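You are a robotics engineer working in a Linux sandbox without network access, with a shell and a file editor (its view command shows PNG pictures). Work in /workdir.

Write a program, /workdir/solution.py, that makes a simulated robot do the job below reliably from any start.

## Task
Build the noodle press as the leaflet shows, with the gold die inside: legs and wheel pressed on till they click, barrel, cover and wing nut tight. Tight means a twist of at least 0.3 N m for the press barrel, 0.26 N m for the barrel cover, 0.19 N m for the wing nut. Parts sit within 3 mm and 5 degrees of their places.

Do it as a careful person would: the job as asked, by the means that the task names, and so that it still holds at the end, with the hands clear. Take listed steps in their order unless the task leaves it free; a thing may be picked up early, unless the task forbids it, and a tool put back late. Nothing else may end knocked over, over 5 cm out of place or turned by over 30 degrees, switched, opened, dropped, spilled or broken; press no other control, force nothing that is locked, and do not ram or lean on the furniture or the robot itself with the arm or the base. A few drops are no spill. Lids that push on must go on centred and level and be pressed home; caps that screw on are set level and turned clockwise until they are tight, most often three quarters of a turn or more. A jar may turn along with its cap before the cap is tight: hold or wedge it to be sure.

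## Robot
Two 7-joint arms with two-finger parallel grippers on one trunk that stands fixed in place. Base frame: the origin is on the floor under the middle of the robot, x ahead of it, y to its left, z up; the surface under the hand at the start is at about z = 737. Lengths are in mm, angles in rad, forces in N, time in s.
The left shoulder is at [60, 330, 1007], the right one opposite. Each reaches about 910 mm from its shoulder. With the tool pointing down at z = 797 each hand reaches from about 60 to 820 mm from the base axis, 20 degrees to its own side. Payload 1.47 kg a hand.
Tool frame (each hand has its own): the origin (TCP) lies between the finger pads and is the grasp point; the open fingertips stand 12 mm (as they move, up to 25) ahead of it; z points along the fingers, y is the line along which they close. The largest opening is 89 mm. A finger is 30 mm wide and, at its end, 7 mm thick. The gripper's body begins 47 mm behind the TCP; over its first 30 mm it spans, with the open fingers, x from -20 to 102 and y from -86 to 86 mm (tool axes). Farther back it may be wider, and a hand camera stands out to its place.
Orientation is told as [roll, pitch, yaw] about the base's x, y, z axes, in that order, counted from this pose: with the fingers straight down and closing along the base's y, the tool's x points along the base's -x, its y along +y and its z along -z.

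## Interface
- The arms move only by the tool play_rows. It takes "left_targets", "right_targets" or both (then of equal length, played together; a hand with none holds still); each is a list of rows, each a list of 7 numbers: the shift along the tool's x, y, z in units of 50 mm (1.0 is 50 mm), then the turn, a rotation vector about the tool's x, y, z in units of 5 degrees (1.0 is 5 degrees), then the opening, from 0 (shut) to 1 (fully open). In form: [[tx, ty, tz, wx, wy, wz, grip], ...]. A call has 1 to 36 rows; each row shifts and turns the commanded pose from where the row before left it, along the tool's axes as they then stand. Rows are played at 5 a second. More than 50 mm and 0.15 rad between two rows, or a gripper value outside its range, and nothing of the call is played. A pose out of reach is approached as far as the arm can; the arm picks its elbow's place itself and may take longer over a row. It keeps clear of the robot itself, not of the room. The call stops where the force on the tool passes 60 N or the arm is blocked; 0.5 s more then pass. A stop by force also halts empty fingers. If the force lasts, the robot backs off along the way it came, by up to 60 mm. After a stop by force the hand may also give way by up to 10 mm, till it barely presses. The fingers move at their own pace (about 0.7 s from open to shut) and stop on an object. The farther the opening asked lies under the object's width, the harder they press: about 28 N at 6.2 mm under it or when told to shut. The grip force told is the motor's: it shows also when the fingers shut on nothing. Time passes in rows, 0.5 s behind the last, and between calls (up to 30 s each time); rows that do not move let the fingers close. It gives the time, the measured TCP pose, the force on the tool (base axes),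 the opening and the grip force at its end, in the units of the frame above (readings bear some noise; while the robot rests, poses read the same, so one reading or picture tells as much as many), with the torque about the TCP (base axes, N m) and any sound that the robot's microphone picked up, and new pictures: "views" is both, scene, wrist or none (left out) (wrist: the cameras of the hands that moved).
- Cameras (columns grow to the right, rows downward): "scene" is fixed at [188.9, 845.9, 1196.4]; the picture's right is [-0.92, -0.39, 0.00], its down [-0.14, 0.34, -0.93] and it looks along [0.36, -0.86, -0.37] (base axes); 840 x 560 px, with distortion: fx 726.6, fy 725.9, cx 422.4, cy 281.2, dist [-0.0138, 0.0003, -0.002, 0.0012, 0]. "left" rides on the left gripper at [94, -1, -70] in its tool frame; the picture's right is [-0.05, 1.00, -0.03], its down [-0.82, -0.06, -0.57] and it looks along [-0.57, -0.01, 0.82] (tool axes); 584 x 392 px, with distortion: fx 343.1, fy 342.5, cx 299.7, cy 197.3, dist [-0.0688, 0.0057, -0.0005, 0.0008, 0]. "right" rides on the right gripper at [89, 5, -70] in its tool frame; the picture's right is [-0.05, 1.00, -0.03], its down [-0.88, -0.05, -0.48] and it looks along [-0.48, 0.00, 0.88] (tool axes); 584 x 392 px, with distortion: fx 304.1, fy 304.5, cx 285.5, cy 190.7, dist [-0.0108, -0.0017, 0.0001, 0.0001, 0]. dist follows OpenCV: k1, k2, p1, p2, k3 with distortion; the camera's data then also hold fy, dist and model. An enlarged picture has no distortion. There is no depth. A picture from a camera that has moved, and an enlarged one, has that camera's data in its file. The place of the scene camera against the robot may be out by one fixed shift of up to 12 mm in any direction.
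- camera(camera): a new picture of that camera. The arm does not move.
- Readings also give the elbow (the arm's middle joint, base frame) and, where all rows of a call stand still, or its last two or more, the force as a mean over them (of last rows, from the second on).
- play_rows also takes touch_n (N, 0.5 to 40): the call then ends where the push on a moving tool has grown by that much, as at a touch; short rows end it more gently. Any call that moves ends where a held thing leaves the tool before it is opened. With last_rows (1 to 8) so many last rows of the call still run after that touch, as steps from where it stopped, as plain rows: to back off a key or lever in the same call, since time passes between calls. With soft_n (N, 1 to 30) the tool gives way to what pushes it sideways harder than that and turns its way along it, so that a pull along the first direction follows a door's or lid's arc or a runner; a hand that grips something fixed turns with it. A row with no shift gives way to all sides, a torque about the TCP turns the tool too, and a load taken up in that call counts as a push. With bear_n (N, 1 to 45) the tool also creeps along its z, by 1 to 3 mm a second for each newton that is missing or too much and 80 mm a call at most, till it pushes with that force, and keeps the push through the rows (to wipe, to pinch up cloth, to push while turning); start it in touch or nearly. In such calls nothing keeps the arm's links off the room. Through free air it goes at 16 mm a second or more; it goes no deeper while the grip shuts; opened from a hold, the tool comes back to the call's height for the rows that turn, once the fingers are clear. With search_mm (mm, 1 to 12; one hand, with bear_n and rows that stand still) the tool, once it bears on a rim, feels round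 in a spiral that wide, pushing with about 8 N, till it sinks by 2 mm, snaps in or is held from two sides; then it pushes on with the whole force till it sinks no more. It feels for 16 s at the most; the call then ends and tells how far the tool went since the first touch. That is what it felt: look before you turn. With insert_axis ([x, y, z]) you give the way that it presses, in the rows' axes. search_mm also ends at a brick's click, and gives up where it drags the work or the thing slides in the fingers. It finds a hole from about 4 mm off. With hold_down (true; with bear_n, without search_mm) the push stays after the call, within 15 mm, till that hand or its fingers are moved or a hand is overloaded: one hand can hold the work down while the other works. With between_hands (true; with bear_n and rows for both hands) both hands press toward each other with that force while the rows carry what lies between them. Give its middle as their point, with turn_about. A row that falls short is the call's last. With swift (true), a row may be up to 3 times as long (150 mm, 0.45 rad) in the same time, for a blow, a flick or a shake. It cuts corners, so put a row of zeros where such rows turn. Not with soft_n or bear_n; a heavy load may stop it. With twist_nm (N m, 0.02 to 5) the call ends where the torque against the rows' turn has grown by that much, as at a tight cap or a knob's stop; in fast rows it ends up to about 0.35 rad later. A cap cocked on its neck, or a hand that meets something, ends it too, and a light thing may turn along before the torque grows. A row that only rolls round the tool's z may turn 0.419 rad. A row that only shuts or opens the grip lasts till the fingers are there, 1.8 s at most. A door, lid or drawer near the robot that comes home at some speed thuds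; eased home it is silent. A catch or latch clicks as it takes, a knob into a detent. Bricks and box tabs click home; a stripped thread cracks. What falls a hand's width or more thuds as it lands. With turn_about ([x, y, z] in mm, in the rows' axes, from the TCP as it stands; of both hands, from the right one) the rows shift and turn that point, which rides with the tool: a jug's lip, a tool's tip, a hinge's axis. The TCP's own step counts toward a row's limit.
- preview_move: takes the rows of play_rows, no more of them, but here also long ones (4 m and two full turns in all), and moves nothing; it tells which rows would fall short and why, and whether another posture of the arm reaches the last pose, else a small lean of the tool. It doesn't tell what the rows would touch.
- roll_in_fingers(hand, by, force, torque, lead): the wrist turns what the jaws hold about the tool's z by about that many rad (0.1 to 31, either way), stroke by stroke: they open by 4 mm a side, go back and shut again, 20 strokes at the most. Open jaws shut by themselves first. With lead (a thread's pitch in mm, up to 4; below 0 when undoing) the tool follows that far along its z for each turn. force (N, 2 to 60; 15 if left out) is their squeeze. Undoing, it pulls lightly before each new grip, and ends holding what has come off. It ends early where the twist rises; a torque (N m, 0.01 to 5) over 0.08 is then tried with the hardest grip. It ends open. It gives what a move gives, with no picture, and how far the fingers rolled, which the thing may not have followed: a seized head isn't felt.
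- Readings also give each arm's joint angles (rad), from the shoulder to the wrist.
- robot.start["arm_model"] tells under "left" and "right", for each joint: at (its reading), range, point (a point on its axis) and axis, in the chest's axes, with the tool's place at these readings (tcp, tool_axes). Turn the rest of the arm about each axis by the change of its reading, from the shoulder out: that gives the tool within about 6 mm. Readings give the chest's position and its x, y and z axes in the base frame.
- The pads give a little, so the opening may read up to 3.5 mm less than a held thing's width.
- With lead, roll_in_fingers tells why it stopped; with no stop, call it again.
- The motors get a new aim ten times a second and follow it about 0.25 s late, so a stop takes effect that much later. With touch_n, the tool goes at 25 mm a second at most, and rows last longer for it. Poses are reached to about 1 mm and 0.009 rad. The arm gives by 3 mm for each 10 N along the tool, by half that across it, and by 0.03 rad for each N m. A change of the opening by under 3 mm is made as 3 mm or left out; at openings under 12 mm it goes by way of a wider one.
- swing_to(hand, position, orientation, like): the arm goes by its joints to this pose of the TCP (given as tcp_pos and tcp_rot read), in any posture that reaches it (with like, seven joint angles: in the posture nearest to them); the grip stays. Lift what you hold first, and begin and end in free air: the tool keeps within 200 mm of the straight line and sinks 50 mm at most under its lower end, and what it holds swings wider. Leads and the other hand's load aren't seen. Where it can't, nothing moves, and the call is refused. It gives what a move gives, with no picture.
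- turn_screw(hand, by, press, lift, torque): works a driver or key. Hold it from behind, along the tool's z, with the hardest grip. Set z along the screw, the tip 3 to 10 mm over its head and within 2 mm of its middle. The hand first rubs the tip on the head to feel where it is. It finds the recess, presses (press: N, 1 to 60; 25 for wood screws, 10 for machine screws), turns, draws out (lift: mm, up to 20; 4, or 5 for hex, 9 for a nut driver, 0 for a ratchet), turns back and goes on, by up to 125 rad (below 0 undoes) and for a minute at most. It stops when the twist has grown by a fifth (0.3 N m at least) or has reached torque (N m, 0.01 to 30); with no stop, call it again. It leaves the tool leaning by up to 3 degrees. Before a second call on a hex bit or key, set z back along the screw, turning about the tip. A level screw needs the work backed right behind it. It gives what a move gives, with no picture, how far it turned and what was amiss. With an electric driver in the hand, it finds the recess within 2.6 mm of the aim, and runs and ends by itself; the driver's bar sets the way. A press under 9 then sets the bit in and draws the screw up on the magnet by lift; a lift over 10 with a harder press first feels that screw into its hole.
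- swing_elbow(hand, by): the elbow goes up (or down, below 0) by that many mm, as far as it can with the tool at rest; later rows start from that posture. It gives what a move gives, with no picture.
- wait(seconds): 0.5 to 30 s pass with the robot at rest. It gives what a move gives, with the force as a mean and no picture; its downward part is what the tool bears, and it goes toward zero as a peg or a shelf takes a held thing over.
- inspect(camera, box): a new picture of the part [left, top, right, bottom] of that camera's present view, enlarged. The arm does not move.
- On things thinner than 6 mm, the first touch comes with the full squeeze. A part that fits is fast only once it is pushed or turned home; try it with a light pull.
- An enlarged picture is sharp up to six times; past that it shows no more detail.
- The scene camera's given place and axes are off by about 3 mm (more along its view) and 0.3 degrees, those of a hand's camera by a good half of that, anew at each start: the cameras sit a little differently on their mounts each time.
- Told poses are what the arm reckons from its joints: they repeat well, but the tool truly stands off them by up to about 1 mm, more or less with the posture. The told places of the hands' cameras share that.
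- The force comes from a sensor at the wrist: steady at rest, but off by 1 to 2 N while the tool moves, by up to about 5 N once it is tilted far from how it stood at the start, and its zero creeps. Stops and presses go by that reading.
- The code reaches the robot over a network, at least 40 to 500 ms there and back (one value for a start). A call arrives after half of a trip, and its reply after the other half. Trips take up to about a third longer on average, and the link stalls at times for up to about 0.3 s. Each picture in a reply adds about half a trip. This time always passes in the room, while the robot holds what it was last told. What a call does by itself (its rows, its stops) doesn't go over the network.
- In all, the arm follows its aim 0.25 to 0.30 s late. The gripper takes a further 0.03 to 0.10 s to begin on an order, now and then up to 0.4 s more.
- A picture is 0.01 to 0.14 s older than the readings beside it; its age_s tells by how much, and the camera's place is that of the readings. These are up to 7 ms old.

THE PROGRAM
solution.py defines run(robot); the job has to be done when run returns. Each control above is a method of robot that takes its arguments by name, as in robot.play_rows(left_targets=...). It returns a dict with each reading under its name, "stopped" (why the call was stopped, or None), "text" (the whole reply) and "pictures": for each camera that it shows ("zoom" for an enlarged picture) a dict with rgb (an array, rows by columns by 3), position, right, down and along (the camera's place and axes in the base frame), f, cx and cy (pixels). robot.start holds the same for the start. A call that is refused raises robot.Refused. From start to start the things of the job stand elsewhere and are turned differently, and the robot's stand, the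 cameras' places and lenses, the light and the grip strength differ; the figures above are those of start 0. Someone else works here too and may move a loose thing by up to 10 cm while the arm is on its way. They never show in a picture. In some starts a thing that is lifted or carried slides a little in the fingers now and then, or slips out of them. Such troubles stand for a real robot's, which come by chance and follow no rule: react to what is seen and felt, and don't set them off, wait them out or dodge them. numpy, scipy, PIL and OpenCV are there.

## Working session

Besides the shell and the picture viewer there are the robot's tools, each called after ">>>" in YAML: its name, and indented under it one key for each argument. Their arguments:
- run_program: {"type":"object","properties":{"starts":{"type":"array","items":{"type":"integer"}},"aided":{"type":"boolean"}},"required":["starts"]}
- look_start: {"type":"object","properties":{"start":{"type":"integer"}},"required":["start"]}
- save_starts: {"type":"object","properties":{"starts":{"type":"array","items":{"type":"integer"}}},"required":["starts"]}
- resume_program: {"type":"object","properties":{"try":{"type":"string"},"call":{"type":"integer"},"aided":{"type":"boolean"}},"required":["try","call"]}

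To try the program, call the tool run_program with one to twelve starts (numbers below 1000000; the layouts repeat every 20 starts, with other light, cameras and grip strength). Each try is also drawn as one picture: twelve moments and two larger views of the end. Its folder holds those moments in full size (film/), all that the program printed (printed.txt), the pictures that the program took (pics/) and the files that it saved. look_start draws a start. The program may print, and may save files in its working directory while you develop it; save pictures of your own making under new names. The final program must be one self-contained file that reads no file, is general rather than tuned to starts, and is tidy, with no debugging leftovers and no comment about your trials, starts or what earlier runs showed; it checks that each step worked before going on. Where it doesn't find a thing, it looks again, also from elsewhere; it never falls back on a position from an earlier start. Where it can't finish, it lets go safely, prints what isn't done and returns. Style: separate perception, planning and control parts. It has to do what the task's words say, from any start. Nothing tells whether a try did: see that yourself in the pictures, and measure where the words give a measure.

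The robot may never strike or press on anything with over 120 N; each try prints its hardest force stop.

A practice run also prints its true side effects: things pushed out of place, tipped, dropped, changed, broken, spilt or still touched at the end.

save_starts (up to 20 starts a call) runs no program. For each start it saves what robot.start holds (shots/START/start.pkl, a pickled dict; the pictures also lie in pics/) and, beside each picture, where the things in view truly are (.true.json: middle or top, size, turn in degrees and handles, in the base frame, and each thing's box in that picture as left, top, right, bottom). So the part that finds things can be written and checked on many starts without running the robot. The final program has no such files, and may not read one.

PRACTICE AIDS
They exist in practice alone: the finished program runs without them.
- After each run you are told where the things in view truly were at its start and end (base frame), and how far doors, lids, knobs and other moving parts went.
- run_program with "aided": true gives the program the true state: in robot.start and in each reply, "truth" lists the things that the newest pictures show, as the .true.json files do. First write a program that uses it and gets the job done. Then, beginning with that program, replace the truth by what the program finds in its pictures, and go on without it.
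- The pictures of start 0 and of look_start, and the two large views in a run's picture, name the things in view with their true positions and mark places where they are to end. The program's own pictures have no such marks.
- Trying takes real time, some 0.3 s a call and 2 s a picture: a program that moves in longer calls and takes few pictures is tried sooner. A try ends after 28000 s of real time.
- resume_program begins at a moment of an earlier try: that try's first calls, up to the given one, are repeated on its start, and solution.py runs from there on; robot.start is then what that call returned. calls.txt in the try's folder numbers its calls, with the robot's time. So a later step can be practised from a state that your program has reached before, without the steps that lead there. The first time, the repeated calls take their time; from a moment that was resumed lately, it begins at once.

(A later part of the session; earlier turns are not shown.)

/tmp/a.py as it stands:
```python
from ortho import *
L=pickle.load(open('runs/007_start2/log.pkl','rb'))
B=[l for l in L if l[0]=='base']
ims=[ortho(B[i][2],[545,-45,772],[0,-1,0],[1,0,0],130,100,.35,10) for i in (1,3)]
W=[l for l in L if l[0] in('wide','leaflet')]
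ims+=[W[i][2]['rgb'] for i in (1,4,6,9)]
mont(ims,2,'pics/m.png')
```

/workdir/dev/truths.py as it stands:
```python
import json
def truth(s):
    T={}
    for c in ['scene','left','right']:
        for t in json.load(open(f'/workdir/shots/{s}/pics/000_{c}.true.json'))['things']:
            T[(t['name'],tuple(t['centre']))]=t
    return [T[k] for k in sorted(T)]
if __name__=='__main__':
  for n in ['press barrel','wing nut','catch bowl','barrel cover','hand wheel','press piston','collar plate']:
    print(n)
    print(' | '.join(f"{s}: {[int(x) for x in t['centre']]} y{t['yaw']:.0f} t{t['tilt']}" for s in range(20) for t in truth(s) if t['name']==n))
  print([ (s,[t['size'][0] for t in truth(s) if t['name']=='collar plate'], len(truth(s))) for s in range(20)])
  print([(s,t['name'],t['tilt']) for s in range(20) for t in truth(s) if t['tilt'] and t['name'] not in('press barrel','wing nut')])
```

```bash
cd /workdir && cat src/00_head.py src/10_kit.py
```

```text
"""Builds the noodle press with two arms.

The file has five parts: geometry (shapes of the kit), perception (fitting those shapes to edges in
the hand cameras' pictures), planning (reach, clearance and grasps), control (guarded arm moves) and
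the job (the leaflet's steps, each one checked). Lengths are in mm, angles in rad, forces in N.
"""
import itertools
from dataclasses import dataclass, field, replace
from functools import cached_property

import cv2
import numpy as np
from scipy import ndimage
from scipy.spatial import cKDTree
from scipy.spatial.transform import Rotation

# ======================================================================================
# Geometry
# ======================================================================================

X, Y, Z = np.eye(3)
DEG = np.pi / 180
DOWN = np.diag([-1.0, 1.0, -1.0])
HANDS = ("left", "right")
OTHER = {"left": "right", "right": "left"}
SIDE = {"left": 1, "right": -1}
norm = np.linalg.norm


def unit(v):
    return v / (norm(v, axis=-1, keepdims=True) + 1e-12)


def wrap(angle, period=2 * np.pi):
    return (angle + period / 2) % period - period / 2


def heading(v):
    return np.arctan2(v[1], v[0])


def level(angle):
    """The level unit vector with this heading."""
    return np.array([np.cos(angle), np.sin(angle), 0.0])


def angle_between(a, b):
    return np.arctan2(norm(np.cross(a, b)), a @ b)


def turn(vector):
    return cv2.Rodrigues(np.asarray(vector, float))[0]


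def turn_vector(matrix):
    return Rotation.from_matrix(matrix).as_rotvec()


def turn_onto(a, b):
    """The smallest turn that takes direction a to direction b."""
    return turn(unit(np.cross(a, b)) * angle_between(a, b))


@dataclass(frozen=True, eq=False)
class Pose:
    p: np.ndarray = field(default_factory=lambda: np.zeros(3))
    R: np.ndarray = field(default_factory=lambda: np.eye(3))

    def __call__(self, points):
        return np.asarray(points) @ self.R.T + self.p

    def __matmul__(self, other):
        return Pose(self(other.p), self.R @ other.R)

    @property
    def axis(self):
        return self.R[:, 2]

    def inverse(self):
        return Pose(-self.p @ self.R, self.R.T)

    def local(self, points):
        return (np.asarray(points) - self.p) @ self.R

    def shifted(self, by):
        return Pose(self.p + by, self.R)

    def turned(self, matrix, about):
        return Pose(about + matrix @ (self.p - about), matrix @ self.R)


class Lathe:
    """A solid of revolution about z, given by its closed (radius, height) profile."""

    def __init__(self, profile, at=(0, 0), faint=()):
        self.profile = np.array(profile, float)
        self.at = np.array([*at, 0.0])
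        self.rims = [tuple(c) for i, c in enumerate(self.profile) if c[0] > 0 and i not in faint]
        self.r, self.h = self.profile.T
        self.dr, self.dh = (np.roll(self.profile, -1, 0) - self.profile).T

    def creases(self, step):
        for r, h in self.rims:
            a = np.linspace(0, 2 * np.pi, max(16, int(2 * np.pi * r / step)), endpoint=False) + r + h
            yield self.at + np.c_[r * np.cos(a), r * np.sin(a), h + 0 * a], np.c_[-np.sin(a), np.cos(a), 0 * a]

    def outlines(self, eye, step):
        eye = eye - self.at
        for r, h, dr, dh in zip(self.r, self.h, self.dr, self.dh):
            if abs(dh) < 4 or r <= 0:
                continue
            c = (r + dr * (eye[2] - h) / dh) / (np.hypot(*eye[:2]) + 1e-9)
            count = max(2, int(abs(dh) / step))
            for side in (-1, 1) if abs(c) < 0.95 else ():
                out = level(heading(eye) + side * np.arccos(c))
                run = dr * out + dh * Z
                yield (self.at + r * out + h * Z + np.outer((np.arange(count) + 0.5) / count, run),
                       np.tile(unit(run), (count, 1)))

    def blocks(self, points, rays):
        """Which of the rays from these points run into the solid."""
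        o = points - self.at
        dh = np.where(np.abs(self.dh) < 1e-3, 1e-3, self.dh)
        slope = self.dr / dh
        rise = o[:, 2:] - self.h
        r0, r1 = self.r + slope * rise, slope * rays[:, 2:]
        a = (rays[:, :2] ** 2).sum(1)[:, None] - r1 ** 2
        b = (o * rays)[:, :2].sum(1)[:, None] - r0 * r1
        square = b * b - a * ((o[:, :2] ** 2).sum(1)[:, None] - r0 ** 2)
        hit = np.zeros(len(o), bool)
        for sign in (-1, 1):
            t = (sign * np.sqrt(np.abs(square)) - b) / (a + 1e-12)
            along = (rise + t * rays[:, 2:]) / dh
            hit |= ((square > 0) & (t > 0.2) & (along >= 0) & (along <= 1)).any(1)
        return hit


class Slab:
    """A convex anticlockwise outline with round holes, drawn out from low to high along a frame's z."""

    def __init__(self, outline, low, high, holes=(), frame=Pose()):
        self.outline, self.low, self.high = np.array(outline, float), low, high
        self.holes, self.frame = holes, frame
        self.sides = np.roll(self.outline, -1, 0) - self.outline

    def creases(self, step):
        for h in (self.low, self.high):
            for corner, side in zip(self.outline, self.sides):
                count = max(1, int(norm(side) / step))
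                flat = corner + np.outer((np.arange(count) + 0.5) / count, side)
                yield (self.frame(np.c_[flat, np.full(count, h)]),
                       np.tile(self.frame.R[:, :2] @ unit(side), (count, 1)))
            for x, y, r in self.holes:
                for points, tangents in Lathe([(r, h)], (x, y)).creases(step / 3):
                    yield self.frame(points), tangents @ self.frame.R.T

    def outlines(self, eye, step):
        return ()

    def blocks(self, points, rays):
        o, d = self.frame.local(points), rays @ self.frame.R
        inward = unit(self.sides[:, ::-1] * [-1, 1])
        hit = np.zeros(len(o), bool)
        for h in np.linspace(self.low, self.high, 4):
            t = (h - o[:, 2]) / (d[:, 2] + 1e-12)
            q = o[:, :2] + t[:, None] * d[:, :2]
            inside = (t > 0.2) & (q @ inward.T > (self.outline * inward).sum(1)).all(1)
            for x, y, r in self.holes:
                inside &= norm(q - (x, y), axis=1) > r
            hit |= inside
        return hit


class Strokes:
    """Straight edges with no body behind them."""

    def __init__(self, ends):
        self.ends = np.array(ends, float)

    def creases(self, step):
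        for a, b in self.ends:
            points = np.linspace(a, b, int(norm(b - a) / step) + 1)
            yield points, np.tile(unit(b - a), (len(points), 1))

    def outlines(self, eye, step):
        return ()

    def blocks(self, points, rays):
        return np.zeros(len(points), bool)


def rounded_box(x0, x1, y0, y1, radius):
    centres = [(x1 - radius, y1 - radius), (x0 + radius, y1 - radius),
               (x0 + radius, y0 + radius), (x1 - radius, y0 + radius)]
    return [np.array(c) + radius * level((k + i / 4) * np.pi / 2)[:2] for k, c in enumerate(centres) for i in range(5)]


class Shape:
    """A part's solids in kit units. It stands on z = 0, and looks the same after each period of spin (0: round)."""

    def __init__(self, name, solids, step, period=0.0):
        self.name, self.solids, self.step, self.period = name, solids, step, period
        self.creases = [c for solid in solids for c in solid.creases(step)]
        self.corners = np.vstack([points for points, _ in self.creases])
        self.radius = norm(self.corners[:, :2], axis=1).max()
        self.height = self.corners[:, 2].max()
        self.middle = np.round((self.corners.min(0) + self.corners.max(0)) / 2 * (1, 1, 10)) / (1, 1, 10)
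        self.extent = norm(self.corners - self.middle, axis=1).max()


@dataclass(frozen=True, eq=False)
class Thing:
    """A shape at a pose; scale is the kit's mm per unit, and score tells how well pictures bear it out."""
    shape: Shape
    pose: Pose
    scale: float
    score: float = 0.0

    def point(self, local):
        return self.pose(np.asarray(local, float) * self.scale)

    def at(self, pose):
        return replace(self, pose=pose)

    def shifted(self, by):
        return self.at(self.pose.shifted(by))

    @cached_property
    def middle(self):
        return self.point(self.shape.middle)

    @cached_property
    def corners(self):
        return self.point(self.shape.corners)

    @property
    def extent(self):
        return self.shape.extent * self.scale

    @property
    def tilt(self):
        return angle_between(self.pose.axis, Z)

    def hides(self, points, eye):
        """Which points this thing hides from the eye."""
        rays = unit(eye - points)
        toward = self.middle - points
        near = (toward * toward).sum(1) - (toward * rays).sum(1) ** 2 < (self.extent + 1) ** 2
        hidden = np.zeros(len(points), bool)
        if near.any():
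            o, d = self.pose.local(points[near]) / self.scale, rays[near] @ self.pose.R
            hidden[near] = np.any([solid.blocks(o, d) for solid in self.shape.solids], 0)
        return hidden

    def edges(self, eye, others=(), most=2000):
        """Points and tangents of the edges that show from the eye, in kit units."""
        local_eye = self.pose.local(eye) / self.scale
        lines = self.shape.creases + [o for s in self.shape.solids for o in s.outlines(local_eye, self.shape.step)]
        points, tangents = (np.vstack(column) for column in zip(*lines))
        thin = max(1, len(points) // most)
        points, tangents = points[::thin], tangents[::thin]
        for thing in (self, *others):
            shown = ~thing.hides(self.point(points), eye)
            points, tangents = points[shown], tangents[shown]
        return points, tangents




EDGEWISE = Pose(R=np.c_[X, Z, -Y])
CORNERS = [(40, 40), (40, -40), (-40, 40), (-40, -40)]
POCKETS = [(80, 30), (80, -30)]


def spun(angle):
    return Pose(R=turn(Z * angle))


def tube(inner, outer, low, high, at=(0, 0)):
    return Lathe([(inner, low), (outer, low), (outer, high), (inner, high)], at)


BASE = Shape("base", [Slab(rounded_box(-64.3, 106.1, -58.5, 58.5, 10), -11, 0, [(*c, 5.1) for c in CORNERS]),
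                      tube(22.8, 24.6, 0, 3.5), *[tube(19.8, 22.7, 0, 2.9, at) for at in POCKETS]], 3, 2 * np.pi)
DIE = Shape("die", [Lathe([(0, 0), (18.3, 0), (19, 0.7), (19, 9.2), (18.3, 10), (0, 10)])], 1.5)
BOWL = Shape("bowl", [Lathe([(0, 0), (21.4, 0), (21.4, 4.2), (31.5, 19.9), (31.5, 28.8), (30.8, 29.5), (29.2, 29.5),
                             (28.9, 28.9), (28.9, 19.45), (19.1, 4.6), (0, 4.6)])], 2)
LEG = Shape("leg", [Lathe([(0, 0), (3.55, 0), (4.55, 1), (4.55, 8.9), (6.55, 8.9), (6.55, 58.5), (2.95, 58.5),
                           (2.95, 65.7), (1.9, 66.9), (0, 66.9)])], 1)
PLATE = Shape("plate", [Slab(rounded_box(-50, 50, -50, 50, 8.3), 0, 4.5, [(*c, 3.7) for c in CORNERS] + [(0, 0, 16.6)]),
                        Lathe([(16.6, 4.5), (24.2, 4.5), (24.2, 16.2), (23.7, 17), (20.4, 17), (19.6, 16.2),
                               (19.6, 13.2), (16.6, 13.2)])], 2.5, np.pi / 2)
RING = Shape("ring", [Lathe([(19.5, 0), (23.7, 0), (23.7, 6.2), (20.4, 6.2), (19.5, 5.3)])], 1.5)
BARREL = Shape("barrel", [Lathe([(25, 0), (27.4, 0), (27.4, 18.85), (26.95, 19.95), (21.25, 19.95), (21.25, 72.3),
                                 (20.55, 73), (18.6, 73), (17.7, 72.1), (17.7, 17), (25, 17)])], 2)
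PISTON = Shape("piston", [Lathe([(0, 0), (17, 0), (17, 11), (16.4, 11.65), (5.3, 11.65), (5.3, 74.9), (3.3, 74.9),
                                 (3.3, 106.9), (2.55, 107.9), (0, 107.9)])], 1.2)
COVER = Shape("cover", [Lathe([(21.6, 0), (24.6, 0), (24.6, 12.7), (24, 13.4), (10.05, 13.4), (10.05, 21.25),
                               (9.45, 21.85), (6.1, 21.85), (5.6, 21.25), (5.6, 10), (21.6, 10)])], 1.5)
WHEEL = Shape("wheel", [Lathe([(30.4, 0.45), (33, 0.45), (34.9, 2.65), (34.9, 6.8), (33, 9), (30.4, 9), (28.3, 6.8),
                               (28.3, 2.65)]),
                        Lathe([(3.7, 0), (11.6, 0), (11.6, 17.3), (10.9, 18.2), (4.8, 18.2), (3.7, 17)]),
                        *[Slab(rounded_box(11.6, 28.3, -2.85, 2.85, 0)[::5], 1.95, 7.1, frame=spun(k * np.pi / 2))
                          for k in range(4)]], 2, np.pi / 2)
WASHER = Shape("washer", [Lathe([(3.7, 0), (10, 0), (10, 2.3), (9.7, 2.6), (4.2, 2.6), (3.7, 2.1)])], 0.8)
WING = [(6.6, 2.8), (12.25, 6), (15.5, 12.7), (13.95, 17.5), (9.3, 16.8), (5.5, 8.35)]
NUT = Shape("nut", [tube(4.15, 6.7, 0, 8.6), *[Slab(WING, -1.65, 1.65, frame=spun(a) @ EDGEWISE) for a in (0, np.pi)]],
            0.8, np.pi)
PEG = Shape("peg", [Lathe([(0, 0), (6.5, 0), (6.5, 6), (2.9, 6), (2.9, 13), (0, 13)])], 0.8)
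LEAFLET = Shape("leaflet", [Slab(rounded_box(-210, 210, 0, 297, 0)[::5], -1, 0, frame=Pose(R=turn(X * 62 * DEG)))], 8,
                2 * np.pi)

FULL_OPENING = 88.8
FINGER = Shape("finger", [Slab(rounded_box(-15.5, 15.5, -0.3, 7.5, 0)[::5], -15, 0),
                          Slab(rounded_box(-15.5, 15.5, -70, 0, 0)[::5], -7.5, 0.3, frame=EDGEWISE),
                          Slab(rounded_box(-14, 14, -70, -14, 0)[::5], -11, -7.5, frame=EDGEWISE),
                          Slab(rounded_box(-17, 17, -70, -37, 0)[::5], -32, -11, frame=EDGEWISE)], 10)
FINGER_OUTLINE = np.array([[(-16, 0.33, -33), (-16, 0.33, -5)], [(-11.7, 0.33, -0.05), (10.4, 0.33, -0.05)],
                           [(13.45, 3.1, 0.03), (13.45, 6.4, 0.03)], [(14.45, 7.38, -3.5), (14.45, 7.38, -11.5)],
                           [(11.8, 10.36, -17.5), (11.8, 10.43, -33)]])


def fingertip(opening):
    """How far the fingertips stand ahead of the TCP; they swing on 55 mm links."""
    return np.sqrt(55 ** 2 - (opening / 2 - 8.935) ** 2) - 30.04
```

```bash
cd /workdir && cat src/20_fit.py src/22_camera.py src/24_search.py
```

```text
# ======================================================================================
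# Perception
# ======================================================================================

SHAPE_ERROR = 0.003


class View:
    """An undistorted picture with its camera's pose, and the edges found in it."""
    BINS = 12

    def __init__(self, picture, camera, fingers=()):
        self.rgb, self.camera, self.fingers = picture["rgb"], camera, list(fingers)
        self.f, self.centre = picture["f"], np.array([picture["cx"], picture["cy"]]) - 0.5
        self.size = np.array(self.rgb.shape[1::-1])

    def project(self, points):
        local = self.camera.local(points)
        return self.f * local[..., :2] / np.maximum(local[..., 2:], 1.0) + self.centre

    def ray(self, pixels):
        flat = (np.asarray(pixels, float) - self.centre) / self.f
        return unit(flat @ self.camera.R[:, :2].T + self.camera.axis)

    def on_level(self, pixels, z):
        rays = self.ray(pixels)
        return self.camera.p + rays * (z - self.camera.p[2]) / np.minimum(rays[..., 2:], -1e-3)

    def pixels_per_mm(self, point):
        return self.f / max(self.camera.local(point)[2], 1.0)

    def shows(self, pixels, margin=3):
        return ((pixels >= margin) & (pixels < self.size - margin - 1)).all(-1)

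    @cached_property
    def edgels(self):
        """Sub-pixel places, normals and strengths (0 to 1) of the picture's colour edges."""
        image = cv2.GaussianBlur(self.rgb.astype(np.float32), (0, 0), 0.8)
        gx, gy = (cv2.Scharr(image, cv2.CV_32F, *d) / 32 for d in ((1, 0), (0, 1)))
        xx, yy, xy = (gx * gx).sum(2), (gy * gy).sum(2), (gx * gy).sum(2)
        size = np.sqrt((xx + yy + np.hypot(xx - yy, 2 * xy)) / 2)
        contrast = np.sqrt(((gx * gx + gy * gy) / (image + 40) ** 2).sum(2))
        floor = max(0.012, 2.5 * np.median(contrast))
        rows, columns = np.nonzero(contrast > floor)
        angle = np.arctan2(2 * xy[rows, columns], (xx - yy)[rows, columns]) / 2
        places, normals, here = np.c_[columns, rows], np.c_[np.cos(angle), np.sin(angle)], size[rows, columns]
        before, after = (ndimage.map_coordinates(size, (places + s * normals).T[::-1], order=1) for s in (-1, 1))
        peak = (here > before) & (here >= after)
        places = places + normals * ((after - before) / (2 * (2 * here - before - after) + 1e-9))[:, None]
        return places[peak], normals[peak], np.minimum(1.0, contrast[rows, columns][peak] / (2 * floor))

    @cached_property
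    def distances(self):
        """For each edge direction, every pixel's distance to such an edge, in quarter pixels."""
        places, normals, strengths = self.edgels
        columns, rows = np.clip(np.rint(places).astype(int), 0, self.size - 1).T
        angles = heading(normals.T)
        maps = []
        for k in range(self.BINS):
            chosen = (np.abs(wrap(angles - k * np.pi / self.BINS, np.pi)) < 0.26) & (strengths > 0.6)
            free = np.ones(self.size[::-1], np.uint8)
            free[rows[chosen], columns[chosen]] = 0
            maps.append(np.minimum(4 * cv2.distanceTransform(free, cv2.DIST_L2, 3), 255).astype(np.uint8))
        return np.array(maps)

    @cached_property
    def tree(self):
        return cKDTree(self.keys(*self.edgels[:2]))

    @staticmethod
    def keys(places, normals):
        nx, ny = normals.T
        return np.c_[places, 4 * (nx * nx - ny * ny), 8 * nx * ny]

    def trace(self, thing, points, tangents):
        """Pixels and picture normals of a thing's edge points."""
        pixels = self.project(thing.point(points))
        along = unit(self.project(thing.point(points + 0.1 * tangents)) - pixels)
        return pixels, along[:, ::-1] * [1, -1]

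    def support(self, pixels, normals, tolerance):
        """How near (0 to 1) each pixel is to an edge of its direction; 0 outside the picture."""
        bins = np.rint(np.arctan2(normals[..., 1], normals[..., 0]) * self.BINS / np.pi).astype(int) % self.BINS
        cells = np.clip(np.rint(pixels).astype(int), 0, self.size - 1)
        table = np.exp(-0.5 * (np.arange(256) / 4 / tolerance) ** 2).astype(np.float32)
        return table[self.distances[bins, cells[..., 1], cells[..., 0]]] * self.shows(pixels, 0)

    def best_shift(self, pixels, normals, reach):
        """The shift, within reach pixels, that lays these edge points best on the picture's edges."""
        thin = max(1, len(pixels) // 160)
        pixels, normals = pixels[::thin], normals[::thin]
        step = max(1.0, reach / 14)
        shifts = square_grid(reach, step)
        while True:
            merit = self.support(pixels + shifts[:, None], normals, max(1.0, 0.7 * step)).mean(1)
            best = shifts[np.argsort(-merit)[:10]]
            if step <= 1:
                return best[0]
            step = max(1.0, step / 2.5)
            shifts = (best[:, None] + square_grid(2 * step, step)).reshape(-1, 2)

    def match(self, pixels, normals):
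        """Each point's offset along its normal to the nearest like edge, and the trust in that match."""
        places, found, strengths = self.edgels
        if len(places) == 0:
            return np.zeros(len(pixels)), np.zeros(len(pixels))
        nearest = self.tree.query(self.keys(pixels, normals))[1]
        gap = places[nearest] - pixels
        offset = (gap * normals).sum(1)
        aside = (gap ** 2).sum(1) - offset ** 2
        alike = np.abs((found[nearest] * normals).sum(1))
        return offset, strengths[nearest] * (alike > 0.9) * (aside < 6 + 0.3 * offset ** 2)


def square_grid(reach, step):
    line = np.arange(-round(reach / step), round(reach / step) + 1) * step
    return np.stack(np.meshgrid(line, line), -1).reshape(-1, 2)


def freedom(shift, tilt, spin=0.0, size=0.0, axes=np.eye(3), axis=Z):
    """How far a fit may move a thing: columns of spreads of (shift, turn, scale)."""
    spread = np.zeros((7, 8))
    spread[:3, :3] = axes * shift
    spread[3:6, 3:6] = (np.eye(3) - np.outer(axis, axis)) @ (axes * tilt)
    spread[3:6, 6] = spin * axis
    spread[6, 7] = size
    return spread


def loose(thing, shift, tilt):
    """The freedom of a thing that may be off in every way."""
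    return freedom(shift, tilt, max(tilt, 0.03) * bool(thing.shape.period), axis=thing.pose.axis)


def moved(thing, change):
    """The thing shifted, turned about its middle and rescaled by a (shift, turn, scale) vector."""
    R, scale = turn(change[3:6]) @ thing.pose.R, thing.scale * (1 + change[6])
    return replace(thing, pose=Pose(thing.middle + change[:3] - scale * R @ thing.shape.middle, R), scale=scale)


def pixel_gradients(view, world, normals):
    """How far each point's pixel moves along its normal for each mm that the point moves."""
    local = view.camera.local(world)
    depth = local[:, 2:]
    slope = np.c_[normals, -(normals * local[:, :2] / depth).sum(1)] * view.f / depth
    return slope @ view.camera.R.T


def fit(guess, views, spread, reach=6.0, others=(), slack=0.4, coarse=1.0):
    """Lays a thing's edges on those of the views, each of which may be off by about slack mm."""
    spread = np.c_[np.eye(7)[6] * SHAPE_ERROR, spread]
    shared = spread.shape[1]
    thing, state = guess, np.zeros(shared + 2 * len(views))
    own = [slice(shared + 2 * i, shared + 2 * i + 2) for i in range(len(views))]
    zooms = [view.pixels_per_mm(guess.middle) for view in views]
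    marks = []
    for round_, tolerance in enumerate(np.geomspace(coarse, 0.2, 12)):
        if round_ % 5 == 0:
            edges = [thing.edges(v.camera.p, [*others, *v.fingers]) for v in views]
        normal, pull, marks = np.eye(len(state)), -state, [np.zeros(10)]
        for view, (points, tangents), mine, zoom in zip(views, edges, own, zooms):
            pixels, normals = view.trace(thing, points, tangents)
            if round_ == 0 and reach and view.shows(pixels).sum() > 8:
                state[mine] = view.best_shift(pixels, normals, reach * zoom) / (slack * zoom)
                pull[mine] = -state[mine]
            pixels = pixels + state[mine] * slack * zoom
            shown = view.shows(pixels)
            if shown.sum() < 8:
                continue
            world, pixels, normals = thing.point(points[shown]), pixels[shown], normals[shown]
            offset, trust = view.match(pixels, normals)
            width = max(0.6, tolerance * zoom)
            weight = trust * np.exp(-0.5 * (offset / width) ** 2) / width ** 2 * min(1, 80 / len(points))
            slope = pixel_gradients(view, world, normals)
            arm = world - thing.middle
            rows = np.zeros((len(world), len(state)))
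            rows[:, :shared] = np.c_[slope, np.cross(arm, slope), (slope * arm).sum(1)] @ spread
            rows[:, mine] = normals * slack * zoom
            normal += rows.T @ (rows * weight[:, None])
            pull += rows.T @ (weight * offset)
            marks.append(trust * np.exp(-0.5 * (offset / max(0.8, 0.3 * zoom)) ** 2))
        state = state + np.linalg.solve(normal, pull)
        thing = moved(guess, spread @ state[:shared])
    discord = np.mean(state[shared:] ** 2) if views else 0.0
    score = np.concatenate(marks).mean() / (1 + (discord / 25) ** 2)
    return replace(moved(guess, spread[:, 1:] @ state[1:shared]), score=float(score))


def camera_pose(picture):
    u, _, v = np.linalg.svd(np.c_[picture["right"], picture["down"], picture["along"]])
    return Pose(np.array(picture["position"], float), u @ v)


class HandCamera:
    """A hand's camera: its lens, and its true place on the gripper."""

    def __init__(self, picture, tool):
        self.mount = tool.inverse() @ camera_pose(picture)
        self.correction = Pose()
        self.size = np.array(picture["rgb"].shape[1::-1])
        self.f, self.centre = picture["f"], np.array([picture["cx"], picture["cy"]])
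        self.barrel = picture.get("dist", [0])[0]

    def view(self, picture, tool, opening):
        pad = Pose(np.array([0, opening / 2, fingertip(opening)]))
        fingers = [Thing(FINGER, tool @ spun(a) @ pad, 1.0) for a in (0, np.pi)]
        return View(picture, camera_pose(picture) @ self.correction, fingers)

    def box(self, tool, points):
        """The part of the picture to enlarge so that it shows these points."""
        local = (tool @ self.mount).local(points)
        flat = np.clip(local[:, :2] / np.maximum(local[:, 2:], 1.0), -1.2, 1.2)
        pixels = self.f * flat * (1 + self.barrel * (flat ** 2).sum(1, keepdims=True)) + self.centre
        low, high = np.clip([pixels.min(0), pixels.max(0)], 0, self.size - 1)
        half = (self.size - 1) * np.clip(((high - low) / (self.size - 1)).max(), 1 / 6, 1) / 2
        middle = np.clip((low + high) / 2, half, self.size - 1 - half)
        return np.round([*(middle - half), *(middle + half)], 1).tolist()

    def tiles(self, count):
        """Overlapping boxes, count by count, that cover the picture."""
        span = (self.size - 1) * min(1.0, 1.075 / count)
        lefts, tops = np.linspace(0, self.size - 1 - span, count).T
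        return [np.round([x, y, x + span[0], y + span[1]], 1).tolist() for y in tops for x in lefts]

    def calibrate(self, views, tool, opening):
        """Sets the camera's place right by where it sees its own fingers; tells whether that worked."""
        outline = FINGER_OUTLINE + (0, opening / 2, fingertip(opening))
        jaws = Thing(Shape("jaws", [Strokes(outline * (1, side, 1)) for side in (1, -1)], 0.5), tool, 1.0)
        for view in views:
            view.fingers = []
        seen = max((fit(jaws, views, freedom(2, 0.001, 0.001), reach, slack=0.02, coarse=coarse)
                    for reach, coarse in ((5, 1), (0, 3))), key=lambda thing: thing.score)
        if seen.score < 0.75:
            return False
        true_mount = seen.pose.inverse() @ tool @ self.mount
        self.correction, self.mount = self.correction @ self.mount.inverse() @ true_mount, true_mount
        return True


def showing(views, thing):
    """The views in which a good part of the thing lies."""
    return [v for v in views if v.shows(v.project(thing.corners[::5])).mean() > 0.15]


def agreement(thing, view, tolerance):
    """The share of a thing's edges that lie within about tolerance mm of a like edge in the view."""
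    pixels, normals = view.trace(thing, *thing.edges(view.camera.p, most=150))
    return view.support(pixels, normals, tolerance * view.pixels_per_mm(thing.middle)).mean()


def covered(view, things, margin):
    """A mask of the pixels within margin of these things."""
    mask = np.zeros(view.size[::-1], np.uint8)
    for thing in things:
        hull = cv2.convexHull(np.clip(view.project(thing.corners), -3e4, 3e4).astype(np.int32))
        cv2.fillConvexPoly(mask, hull, 1)
    return cv2.dilate(mask, np.ones((2 * margin + 1,) * 2)) > 0


def colour(thing, views, others=()):
    """Logarithms of a thing's red to green, its blue to green and its brightness, against what lies around it."""
    contrasts = []
    for view in showing(views, thing):
        reach = 1.5 * thing.extent * view.pixels_per_mm(thing.middle)
        pixels = np.rint(view.project(thing.middle) + square_grid(reach, reach / 16)).astype(int)
        pixels = pixels[view.shows(pixels)]
        pixels = pixels[~covered(view, [*others, *view.fingers], 1)[pixels[:, 1], pixels[:, 0]]]
        on = thing.hides(view.camera.p + 2000 * view.ray(pixels), view.camera.p)
        if on.sum() > 8 and (~on).sum() > 8:
            tones = np.log(view.rgb[pixels[:, 1], pixels[:, 0]] + 8.0) @ [[1, 0, 1 / 3], [-1, -1, 1 / 3], [0, 1, 1 / 3]]
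            contrasts.append(tones[on] - np.median(tones[~on], 0))
    return np.median(np.vstack(contrasts), 0) if contrasts else np.zeros(3)


def free_edges(view, height, region, known, cell):
    """Slopes, directions and lengths of the view's edges that lie in the region and on no known thing."""
    places, normals, strengths = view.edgels
    ground = view.on_level(places, height)
    columns, rows = np.clip(np.rint(places).astype(int), 0, view.size - 1).T
    drawn = np.zeros(view.size[::-1], np.uint8)
    drawn[rows, columns] = strengths > 0.7
    _, chains, stats, _ = cv2.connectedComponentsWithStats(drawn)
    long = (stats[chains[rows, columns], cv2.CC_STAT_AREA] >= 8) & (strengths > 0.7)
    chosen = np.nonzero(long & region(ground, 30) & ~covered(view, [*known, *view.fingers], 4)[rows, columns])[0]
    if len(chosen) < 40:
        return None
    pixel = view.camera.local(ground)[:, 2] / view.f
    thin = max(1, int(1.3 * cell / np.median(pixel[chosen])))
    angles = heading(normals.T) % np.pi
    chosen = chosen[::thin][np.argsort(angles[chosen[::thin]])]
    rays = view.ray(places[chosen])
    return (np.tile((rays[:, :2] / rays[:, 2:]).T, 3), np.concatenate([angles[chosen] + k * np.pi for k in (-1, 0, 1)]),
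            np.tile((pixel * thin)[chosen], 3))


def vote(view, thing, edges, cell, count):
    """The thing at its likeliest level shifts: each edge in the view votes with each like edge of the thing."""
    slopes, angles, lengths = edges
    eye = view.camera.p
    centred = thing.shifted(eye + np.r_[slopes.mean(1), 1] * (thing.middle - eye)[2] - thing.middle)
    points, tangents = centred.edges(eye, most=110)
    own_angles = heading(view.trace(centred, points, tangents)[1].T) % np.pi
    first, last = np.searchsorted(angles, [own_angles - 0.2, own_angles + 0.2])
    own = np.repeat(np.arange(len(points)), last - first)
    if len(own) == 0:
        return []
    seen = np.arange(len(own)) + (last - np.cumsum(last - first))[own]
    offsets = (thing.point(points) - eye).T / cell
    cells = [np.rint(slopes[k][seen] * offsets[2][own] - offsets[k][own]).astype(int) for k in (0, 1)]
    corner = np.array([c.min() - 5 for c in cells])
    size = np.array([c.max() + 6 for c in cells]) - corner
    tally = np.bincount((cells[0] - corner[0]) * size[1] + cells[1] - corner[1], lengths[seen], size.prod())
    tally = tally.reshape(size).astype(np.float32) / (len(points) * cell)
    tally = cv2.GaussianBlur(tally, (0, 0), 0.8) - 0.7 * cv2.blur(tally, (9, 9))
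    found = []
    for _ in range(count):
        _, top, _, peak = cv2.minMaxLoc(tally)
        found.append(replace(thing.shifted([*(cell * (corner + peak[::-1])), 0]), score=top))
        cv2.circle(tally, peak, int(thing.shape.radius / cell), 0, -1)
    return found


def rests(shape, tier):
    """Turns in which a shape may rest: standing (tier 0), lying or leaning (1), and propped on an edge (2)."""
    def round_about(step, period=2 * np.pi):
        return [turn(Z * a) for a in np.arange(0, max(period, 0.01) - 1e-6, step)]

    step, rolls = min(15 * DEG, 10 / shape.extent), shape.height > 1.1 * shape.radius
    standing = round_about(step, 0 if shape is WHEEL else shape.period)
    if tier == 0:
        return standing
    if not rolls:
        return [a @ turn(X * tier * 13 * DEG) @ a.T @ s for a in round_about(np.pi / 3 / tier) for s in standing]
    slopes = [0 * X] if tier == 1 else [0.35 * X, -0.35 * X, 0.4 * Y, -0.4 * Y][:4 if shape.period else 2]
    return [a @ turn(slope) @ turn(X * np.pi / 2) for a in round_about(step) for slope in slopes]


def apart(a, b):
    """Whether two things are far enough from each other to be two."""
    return norm((a.middle - b.middle)[:2]) > 0.6 * (a.shape.radius + b.shape.radius) * a.scale


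def proposals(models, views, region, known, count):
    """The likeliest places of any of the models, each with the view that suggests it."""
    cell = np.clip(models[0].extent / 25, 1.2, 4.0)
    found = []
    for view in views:
        edges = free_edges(view, models[0].middle[2], region, known, cell)
        if edges:
            found += [(thing, view) for model in models for thing in vote(view, model, edges, cell, count)]
    found = sorted((f for f in found if region(f[0].middle, 0)), key=lambda f: -f[0].score)[:20 * count]
    chosen = []
    for thing, view in sorted(found, key=lambda f: -f[0].score * agreement(f[0], f[1], 0.7 * cell) ** 2):
        if sum(not apart(thing, other) for other, _ in chosen) < 2:
            chosen.append((thing, view))
    return chosen[:2 * count]


def best_spin(thing, view):
    spins = [thing.at(thing.pose @ spun(a)) for a in np.arange(0, thing.shape.period, 4 * DEG)]
    return max(spins, key=lambda spin: agreement(spin, view, 1.0))


def confirm(guess, source, views, known):
    """A proposal moved along its line of sight to where all the views agree, and fitted to them."""
    sight = (guess.middle - source.camera.p) / (guess.middle - source.camera.p)[2]
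    views = showing(views, guess)
    rises = np.arange(-14, 20, 2.0)
    merit = -1e-3 * np.abs(rises)
    for view in views:
        points, tangents = guess.edges(view.camera.p, [*known, *view.fingers])
        pixels = view.project(guess.point(points) + rises[:, None, None] * sight)
        merit += view.support(pixels, view.trace(guess, points, tangents)[1], view.pixels_per_mm(guess.middle)).sum(1)
    thing = guess.shifted(rises[merit.argmax()] * sight)
    if thing.shape is WHEEL:
        thing = best_spin(thing, source)
    for coarse in (1.5, 0.8):
        thing = fit(thing, views, loose(thing, 3, 0.1), 3, known, slack=0.8, coarse=coarse)
        if thing.score < 0.3:
            break
    return thing
```

```bash
cd /workdir && cat dev/lib.py dev/det.py dev/a.py
```

```text
import glob,pickle,sys,time,json,os
sys.path.insert(0,'/workdir/dev')
from mont import mont
from truths import truth
for _f in sorted(glob.glob('/workdir/src/*.py')): exec(compile(open(_f).read(),_f,'exec'))
np.set_printoptions(precision=2,suppress=True,linewidth=170)
def campose(p):
    u,_,v=np.linalg.svd(np.c_[p['right'],p['down'],p['along']]); return Pose(np.array(p['position'],float),u@v)
def draw(view,things,others=(),k=1,crop=None,shift=False):
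    im=cv2.resize(view.rgb,None,fx=k,fy=k,interpolation=cv2.INTER_CUBIC)
    for t in things:
        P,T=t.edges(view.camera.p,[*[o for o in others if o is not t],*view.fingers])
        if not len(P): continue
        u,n=view.trace(t,P,T)
        if shift: u=u+view.best_shift(u,n,6)
        o,w=view.match(u,n); z=view.pixels_per_mm(t.middle)
        for a,b,c in zip(u,o,w):
            if abs(a).max()<5000: cv2.circle(im,tuple(np.rint((a+.5)*k-.5).astype(int).tolist()),1 if k>1 else 0,(0,255,0) if c>0 and abs(b)<max(1,.3*z) else (255,0,255),-1)
    if crop:
        c=view.project(things[0].middle)*k; r=things[0].extent*view.pixels_per_mm(things[0].middle)*k*1.15
        M=np.array([[1,0,r-c[0]],[0,1,r-c[1]]])*crop/2/r; im=cv2.warpAffine(im,M,(crop,crop),flags=cv2.INTER_AREA)
    return im
def logviews(run,tag,cal=None):
    L=pickle.load(open(f'/workdir/runs/{run}/log.pkl','rb')); cal=cal or pickle.load(open('/workdir/dev/cal7.pkl','rb'))
    return [View(p,campose(p)@Pose(cal[h][:3],turn(cal[h][3:]))) for t,h,p,_ in L if t==tag]
def section(v,t,r,h0,h1,res):
    ex=unit(np.cross(t.middle-v.camera.p,t.pose.axis)); xs=np.arange(-r,r,res); hs=np.arange(h1,h0,-res)
    P=t.pose.p+t.scale*(xs[None,:,None]*ex+hs[:,None,None]*t.pose.axis); u=v.project(P).astype(np.float32)
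    im=cv2.remap(v.rgb,u[...,0],u[...,1],cv2.INTER_CUBIC); im=(255*(im/255.)**.75).astype(np.uint8)
    for s in t.shape.solids:
        if isinstance(s,Lathe):
            for a,b in s.profile:
                for sg in(-1,1): cv2.circle(im,(int((sg*a+r)/res+.5),int((h1-b)/res+.5)),1,(0,255,0),-1)
    return im
def xray(t,V,r0,r1,h0,h1,res=.15):
    rs=np.arange(r0,r1,res); hs=np.arange(h1,h0,-res); a=np.linspace(0,2*np.pi,72,endpoint=False); M=0
    for v in V:
        P,T=t.edges(v.camera.p); u,n=v.trace(t,P,T)
        tt=fit(t,[v],freedom([1,1,.01],0,axes=turn_onto(Z,unit(t.middle-v.camera.p))),reach=1.5,slack=.01)
        Rr,H,A=np.meshgrid(rs,hs,a); P=np.c_[(Rr*np.cos(A)).ravel(),(Rr*np.sin(A)).ravel(),H.ravel()]; T=np.c_[-np.sin(A).ravel(),np.cos(A).ravel(),0*H.ravel()]
        u,n=v.trace(tt,P,T); M=M+v.support(u,n,.9).reshape(Rr.shape).mean(2)/len(V)
    M=ndimage.gaussian_filter(M,.7); pk=np.argwhere((M==ndimage.maximum_filter(M,(7,5)))&(M>.27)); pk=sorted(pk.tolist(),key=lambda q:-M[q[0],q[1]])[:12]
    return ' '.join('(%.1f,%.1f):%.2f'%(rs[j],hs[i],M[i,j]) for i,j in pk)
def survey(s):
    d=pickle.load(open(glob.glob(f'/workdir/runs/01[123]_start{s}/survey.pkl')[0],'rb'))
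    for e in d['log']: e[2]['rgb']=cv2.imdecode(e[2].pop('png'),1)
    return d
def surveyviews(s,cal=True):
    d=survey(s); st=d['start']; V={}
    for h in HANDS:
        cam=HandCamera(st['pictures'][h],Pose(np.array(st[h+'_tcp_pos']),Rotation.from_euler('xyz',st[h+'_tcp_rot']).as_matrix()@DOWN))
        E=[e for e in d['log'] if e[0]=='finger' and e[1]==h]
        if cal: assert cam.calibrate([cam.view(e[2],Pose(*e[3]),e[4]) for e in E],Pose(*E[0][3]),E[0][4])
        for e in d['log']:
            if e[1]==h: V.setdefault(e[0],[]).append(cam.view(e[2],Pose(*e[3]),e[4]))
        p=dict(st['pictures'][h]); K=np.array([[p['f'],0,p['cx']-.5],[0,p['fy'],p['cy']-.5],[0,0,1]]); K2=K.copy(); K2[1,1]=p['f']
        p['rgb']=cv2.undistort(p['rgb'],K,np.array(p['dist']),None,K2)
        V.setdefault('start',[]).append(cam.view(p,Pose(np.array(st[h+'_tcp_pos']),Rotation.from_euler('xyz',st[h+'_tcp_rot']).as_matrix()@DOWN),88.8))
    return V,d['truth']
def rims(obs,tol=.3):
    """obs: (view, thing, others) with the thing laid on that view; prints per rim dr, dh and support"""
    S=obs[0][1].shape; G={}
    for v,t,oth in obs:
        eye=t.pose.local(v.camera.p)/t.scale; lines=[]
        for i,so in enumerate(S.solids):
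            if isinstance(so,Lathe):
                for rim,(P,T) in zip(so.rims,so.creases(S.step)): lines.append(((i,)+tuple(map(float,rim)),P,T,np.cross(T,Z),Z))
                for P,T in so.outlines(eye,S.step): q=P-so.at; lines.append(((i,round(float(norm(q[:,:2],axis=1).mean()),2),'side%.0f'%q[:,2].mean()),P,T,unit(q*[1,1,0]),0*Z))
            else:
                ax=so.frame.axis
                for P,T in so.creases(S.step):
                    q=so.frame.local(P); hole=np.ptp(T,axis=0).max()>1; nm='hole%.0f'%(np.ptp(q[:,0])/2) if hole else 'edge%.0f'%(heading(T[0]@so.frame.R)/DEG) if len(P)>3 else 'corner'
                    lines.append(((min(i,2) if S is WHEEL else min(i,1) if S is NUT else i,nm,round(float(q[0,2]),2)),P,T,np.cross(T,ax),ax))
        for key,P,T,out,ax in lines:
            W=t.point(P); k=np.ones(len(P),bool)
            for o in(t,*oth,*v.fingers): k&=~o.hides(W,v.camera.p)
            u,n=v.trace(t,P,T); k&=v.shows(u)
            if k.sum()<1: continue
            z=v.pixels_per_mm(t.middle); o,w=v.match(u[k],n[k]); w=w*np.exp(-.5*(o/max(.8,tol*z))**2); g=pixel_gradients(v,W[k],n[k])@t.pose.R*t.scale
            G.setdefault(key,[]).append(np.c_[(g*out[k]).sum(1)/z,g@ax/z,o/z,w])
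    for key,rows in G.items():
        r=np.vstack(rows); w=r[:,3]
        if len(r)<5*len(obs): continue
        x=np.linalg.solve(r[:,:2].T@(r[:,:2]*w[:,None])+np.eye(2)*.02*w.sum()+1e-6*np.eye(2),r[:,:2].T@(w*r[:,2]))
        print('%s %+.2f %+.2f s%.2f n%d;'%(','.join(map(str,key)),*x,w.mean(),len(r)/len(obs)),end=' ')
    print()
def laid(t,v,oth=()): return fit(t,[v],freedom([2,2,.01],0,axes=turn_onto(Z,unit(t.middle-v.camera.p))),reach=1,others=oth,slack=.01)
from lib import *
Bs=pickle.load(open('dev/bases.pkl','rb'))
N=dict(plate='collar plate',wheel='hand wheel',barrel='press barrel',bowl='catch bowl',cover='barrel cover',piston='press piston',die='noodle die',ring='sealing ring',leg='press leg',washer='washer',nut='wing nut',peg='-')
for s in map(int,sys.argv[1:]):
    V,T=surveyviews(s); sc=np.mean([t['size'][0]/100 for t in T if t['name']=='collar plate']+[t['size'][2]/108.3 for t in T if t['name']=='press piston'])
    floor=[t for t in T if t['name']=='press piston'][0]['foot_top_z'][0]
    base=Thing(BASE,Pose(np.r_[Bs[s][0][:2],floor+11*sc],Bs[s][1]),sc); W=V['A']+V['B']
    region=lambda P,m:(np.abs(base.pose.local(P)[...,:2]-(0,-25))<(470+m,220+m)).all(-1)
    known=[base]; t0=time.time(); rec=[]
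    for tier in range(3):
      for S,n in((PLATE,1),(WHEEL,1),(BARREL,1),(BOWL,1),(COVER,1),(PISTON,1),(RING,1),(DIE,3),(LEG,4),(WASHER,1),(NUT,1)):
        n-=sum(k.shape is S for k in known)
        if not n: continue
        M=[Thing(S,Pose(R=R),base.scale) for R in rests(S,tier)]; M=[m.shifted(Z*(floor-m.corners[:,2].min())) for m in M]
        F=sorted([confirm(g,v,W,known) for g,v in proposals(M,W,region,known,n+2)],key=lambda f:-f.score); got=[]
        for f in F:
            if all(apart(f,g) for g in got): got.append(f)
        tr=[t for t in T if N[S.name] in t['name']]
        for f in got:
            t=min(tr,key=lambda t:norm(t['centre']-f.middle)); e=f.middle-t['centre']; ok=norm(e)<6 and abs(f.tilt/DEG-t['tilt'])<15
            rec.append((s,S.name,tier,ok,f.score,colour(f,W,known),e,f.tilt/DEG,t['tilt'],t['name'],len({tuple(v.camera.p.round(-1)) for v in showing(W,f)}),f.corners[:,2].min()-floor,(f.pose.p,f.pose.R,sc)))
            if ok and f.score>.45: known.append(f)
    print(s,len(known)-1,round(time.time()-t0),end=' | ',flush=True); pickle.dump(rec,open(f'/tmp/det{s}.pkl','wb'))
from lib import *
R=sum([pickle.load(open(f,'rb')) for f in glob.glob('/tmp/det*.pkl')],[])
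for n in dict.fromkeys(r[1] for r in R):
    g=[r for r in R if r[1]==n and r[3]]; b=sorted([r for r in R if r[1]==n and not r[3]],key=lambda r:-r[4])
    print(n,len(g),'low',[(r[0],r[2],round(r[4],2)) for r in sorted(g,key=lambda r:r[4])[:5]],'err',np.mean([r[6] for r in g],0),np.std([r[6] for r in g],0))
    for nm in {r[9] for r in g}: c=np.array([r[5] for r in g if r[9]==nm]); print('    ',nm,c.min(0),c.max(0))
    print('    false',*['(%d t%d %.2f %s v%d z%.0f e%.0f)'%(r[0],r[2],r[4],r[5].round(1),r[10],r[11],norm(r[6])) for r in b[:4]])
```

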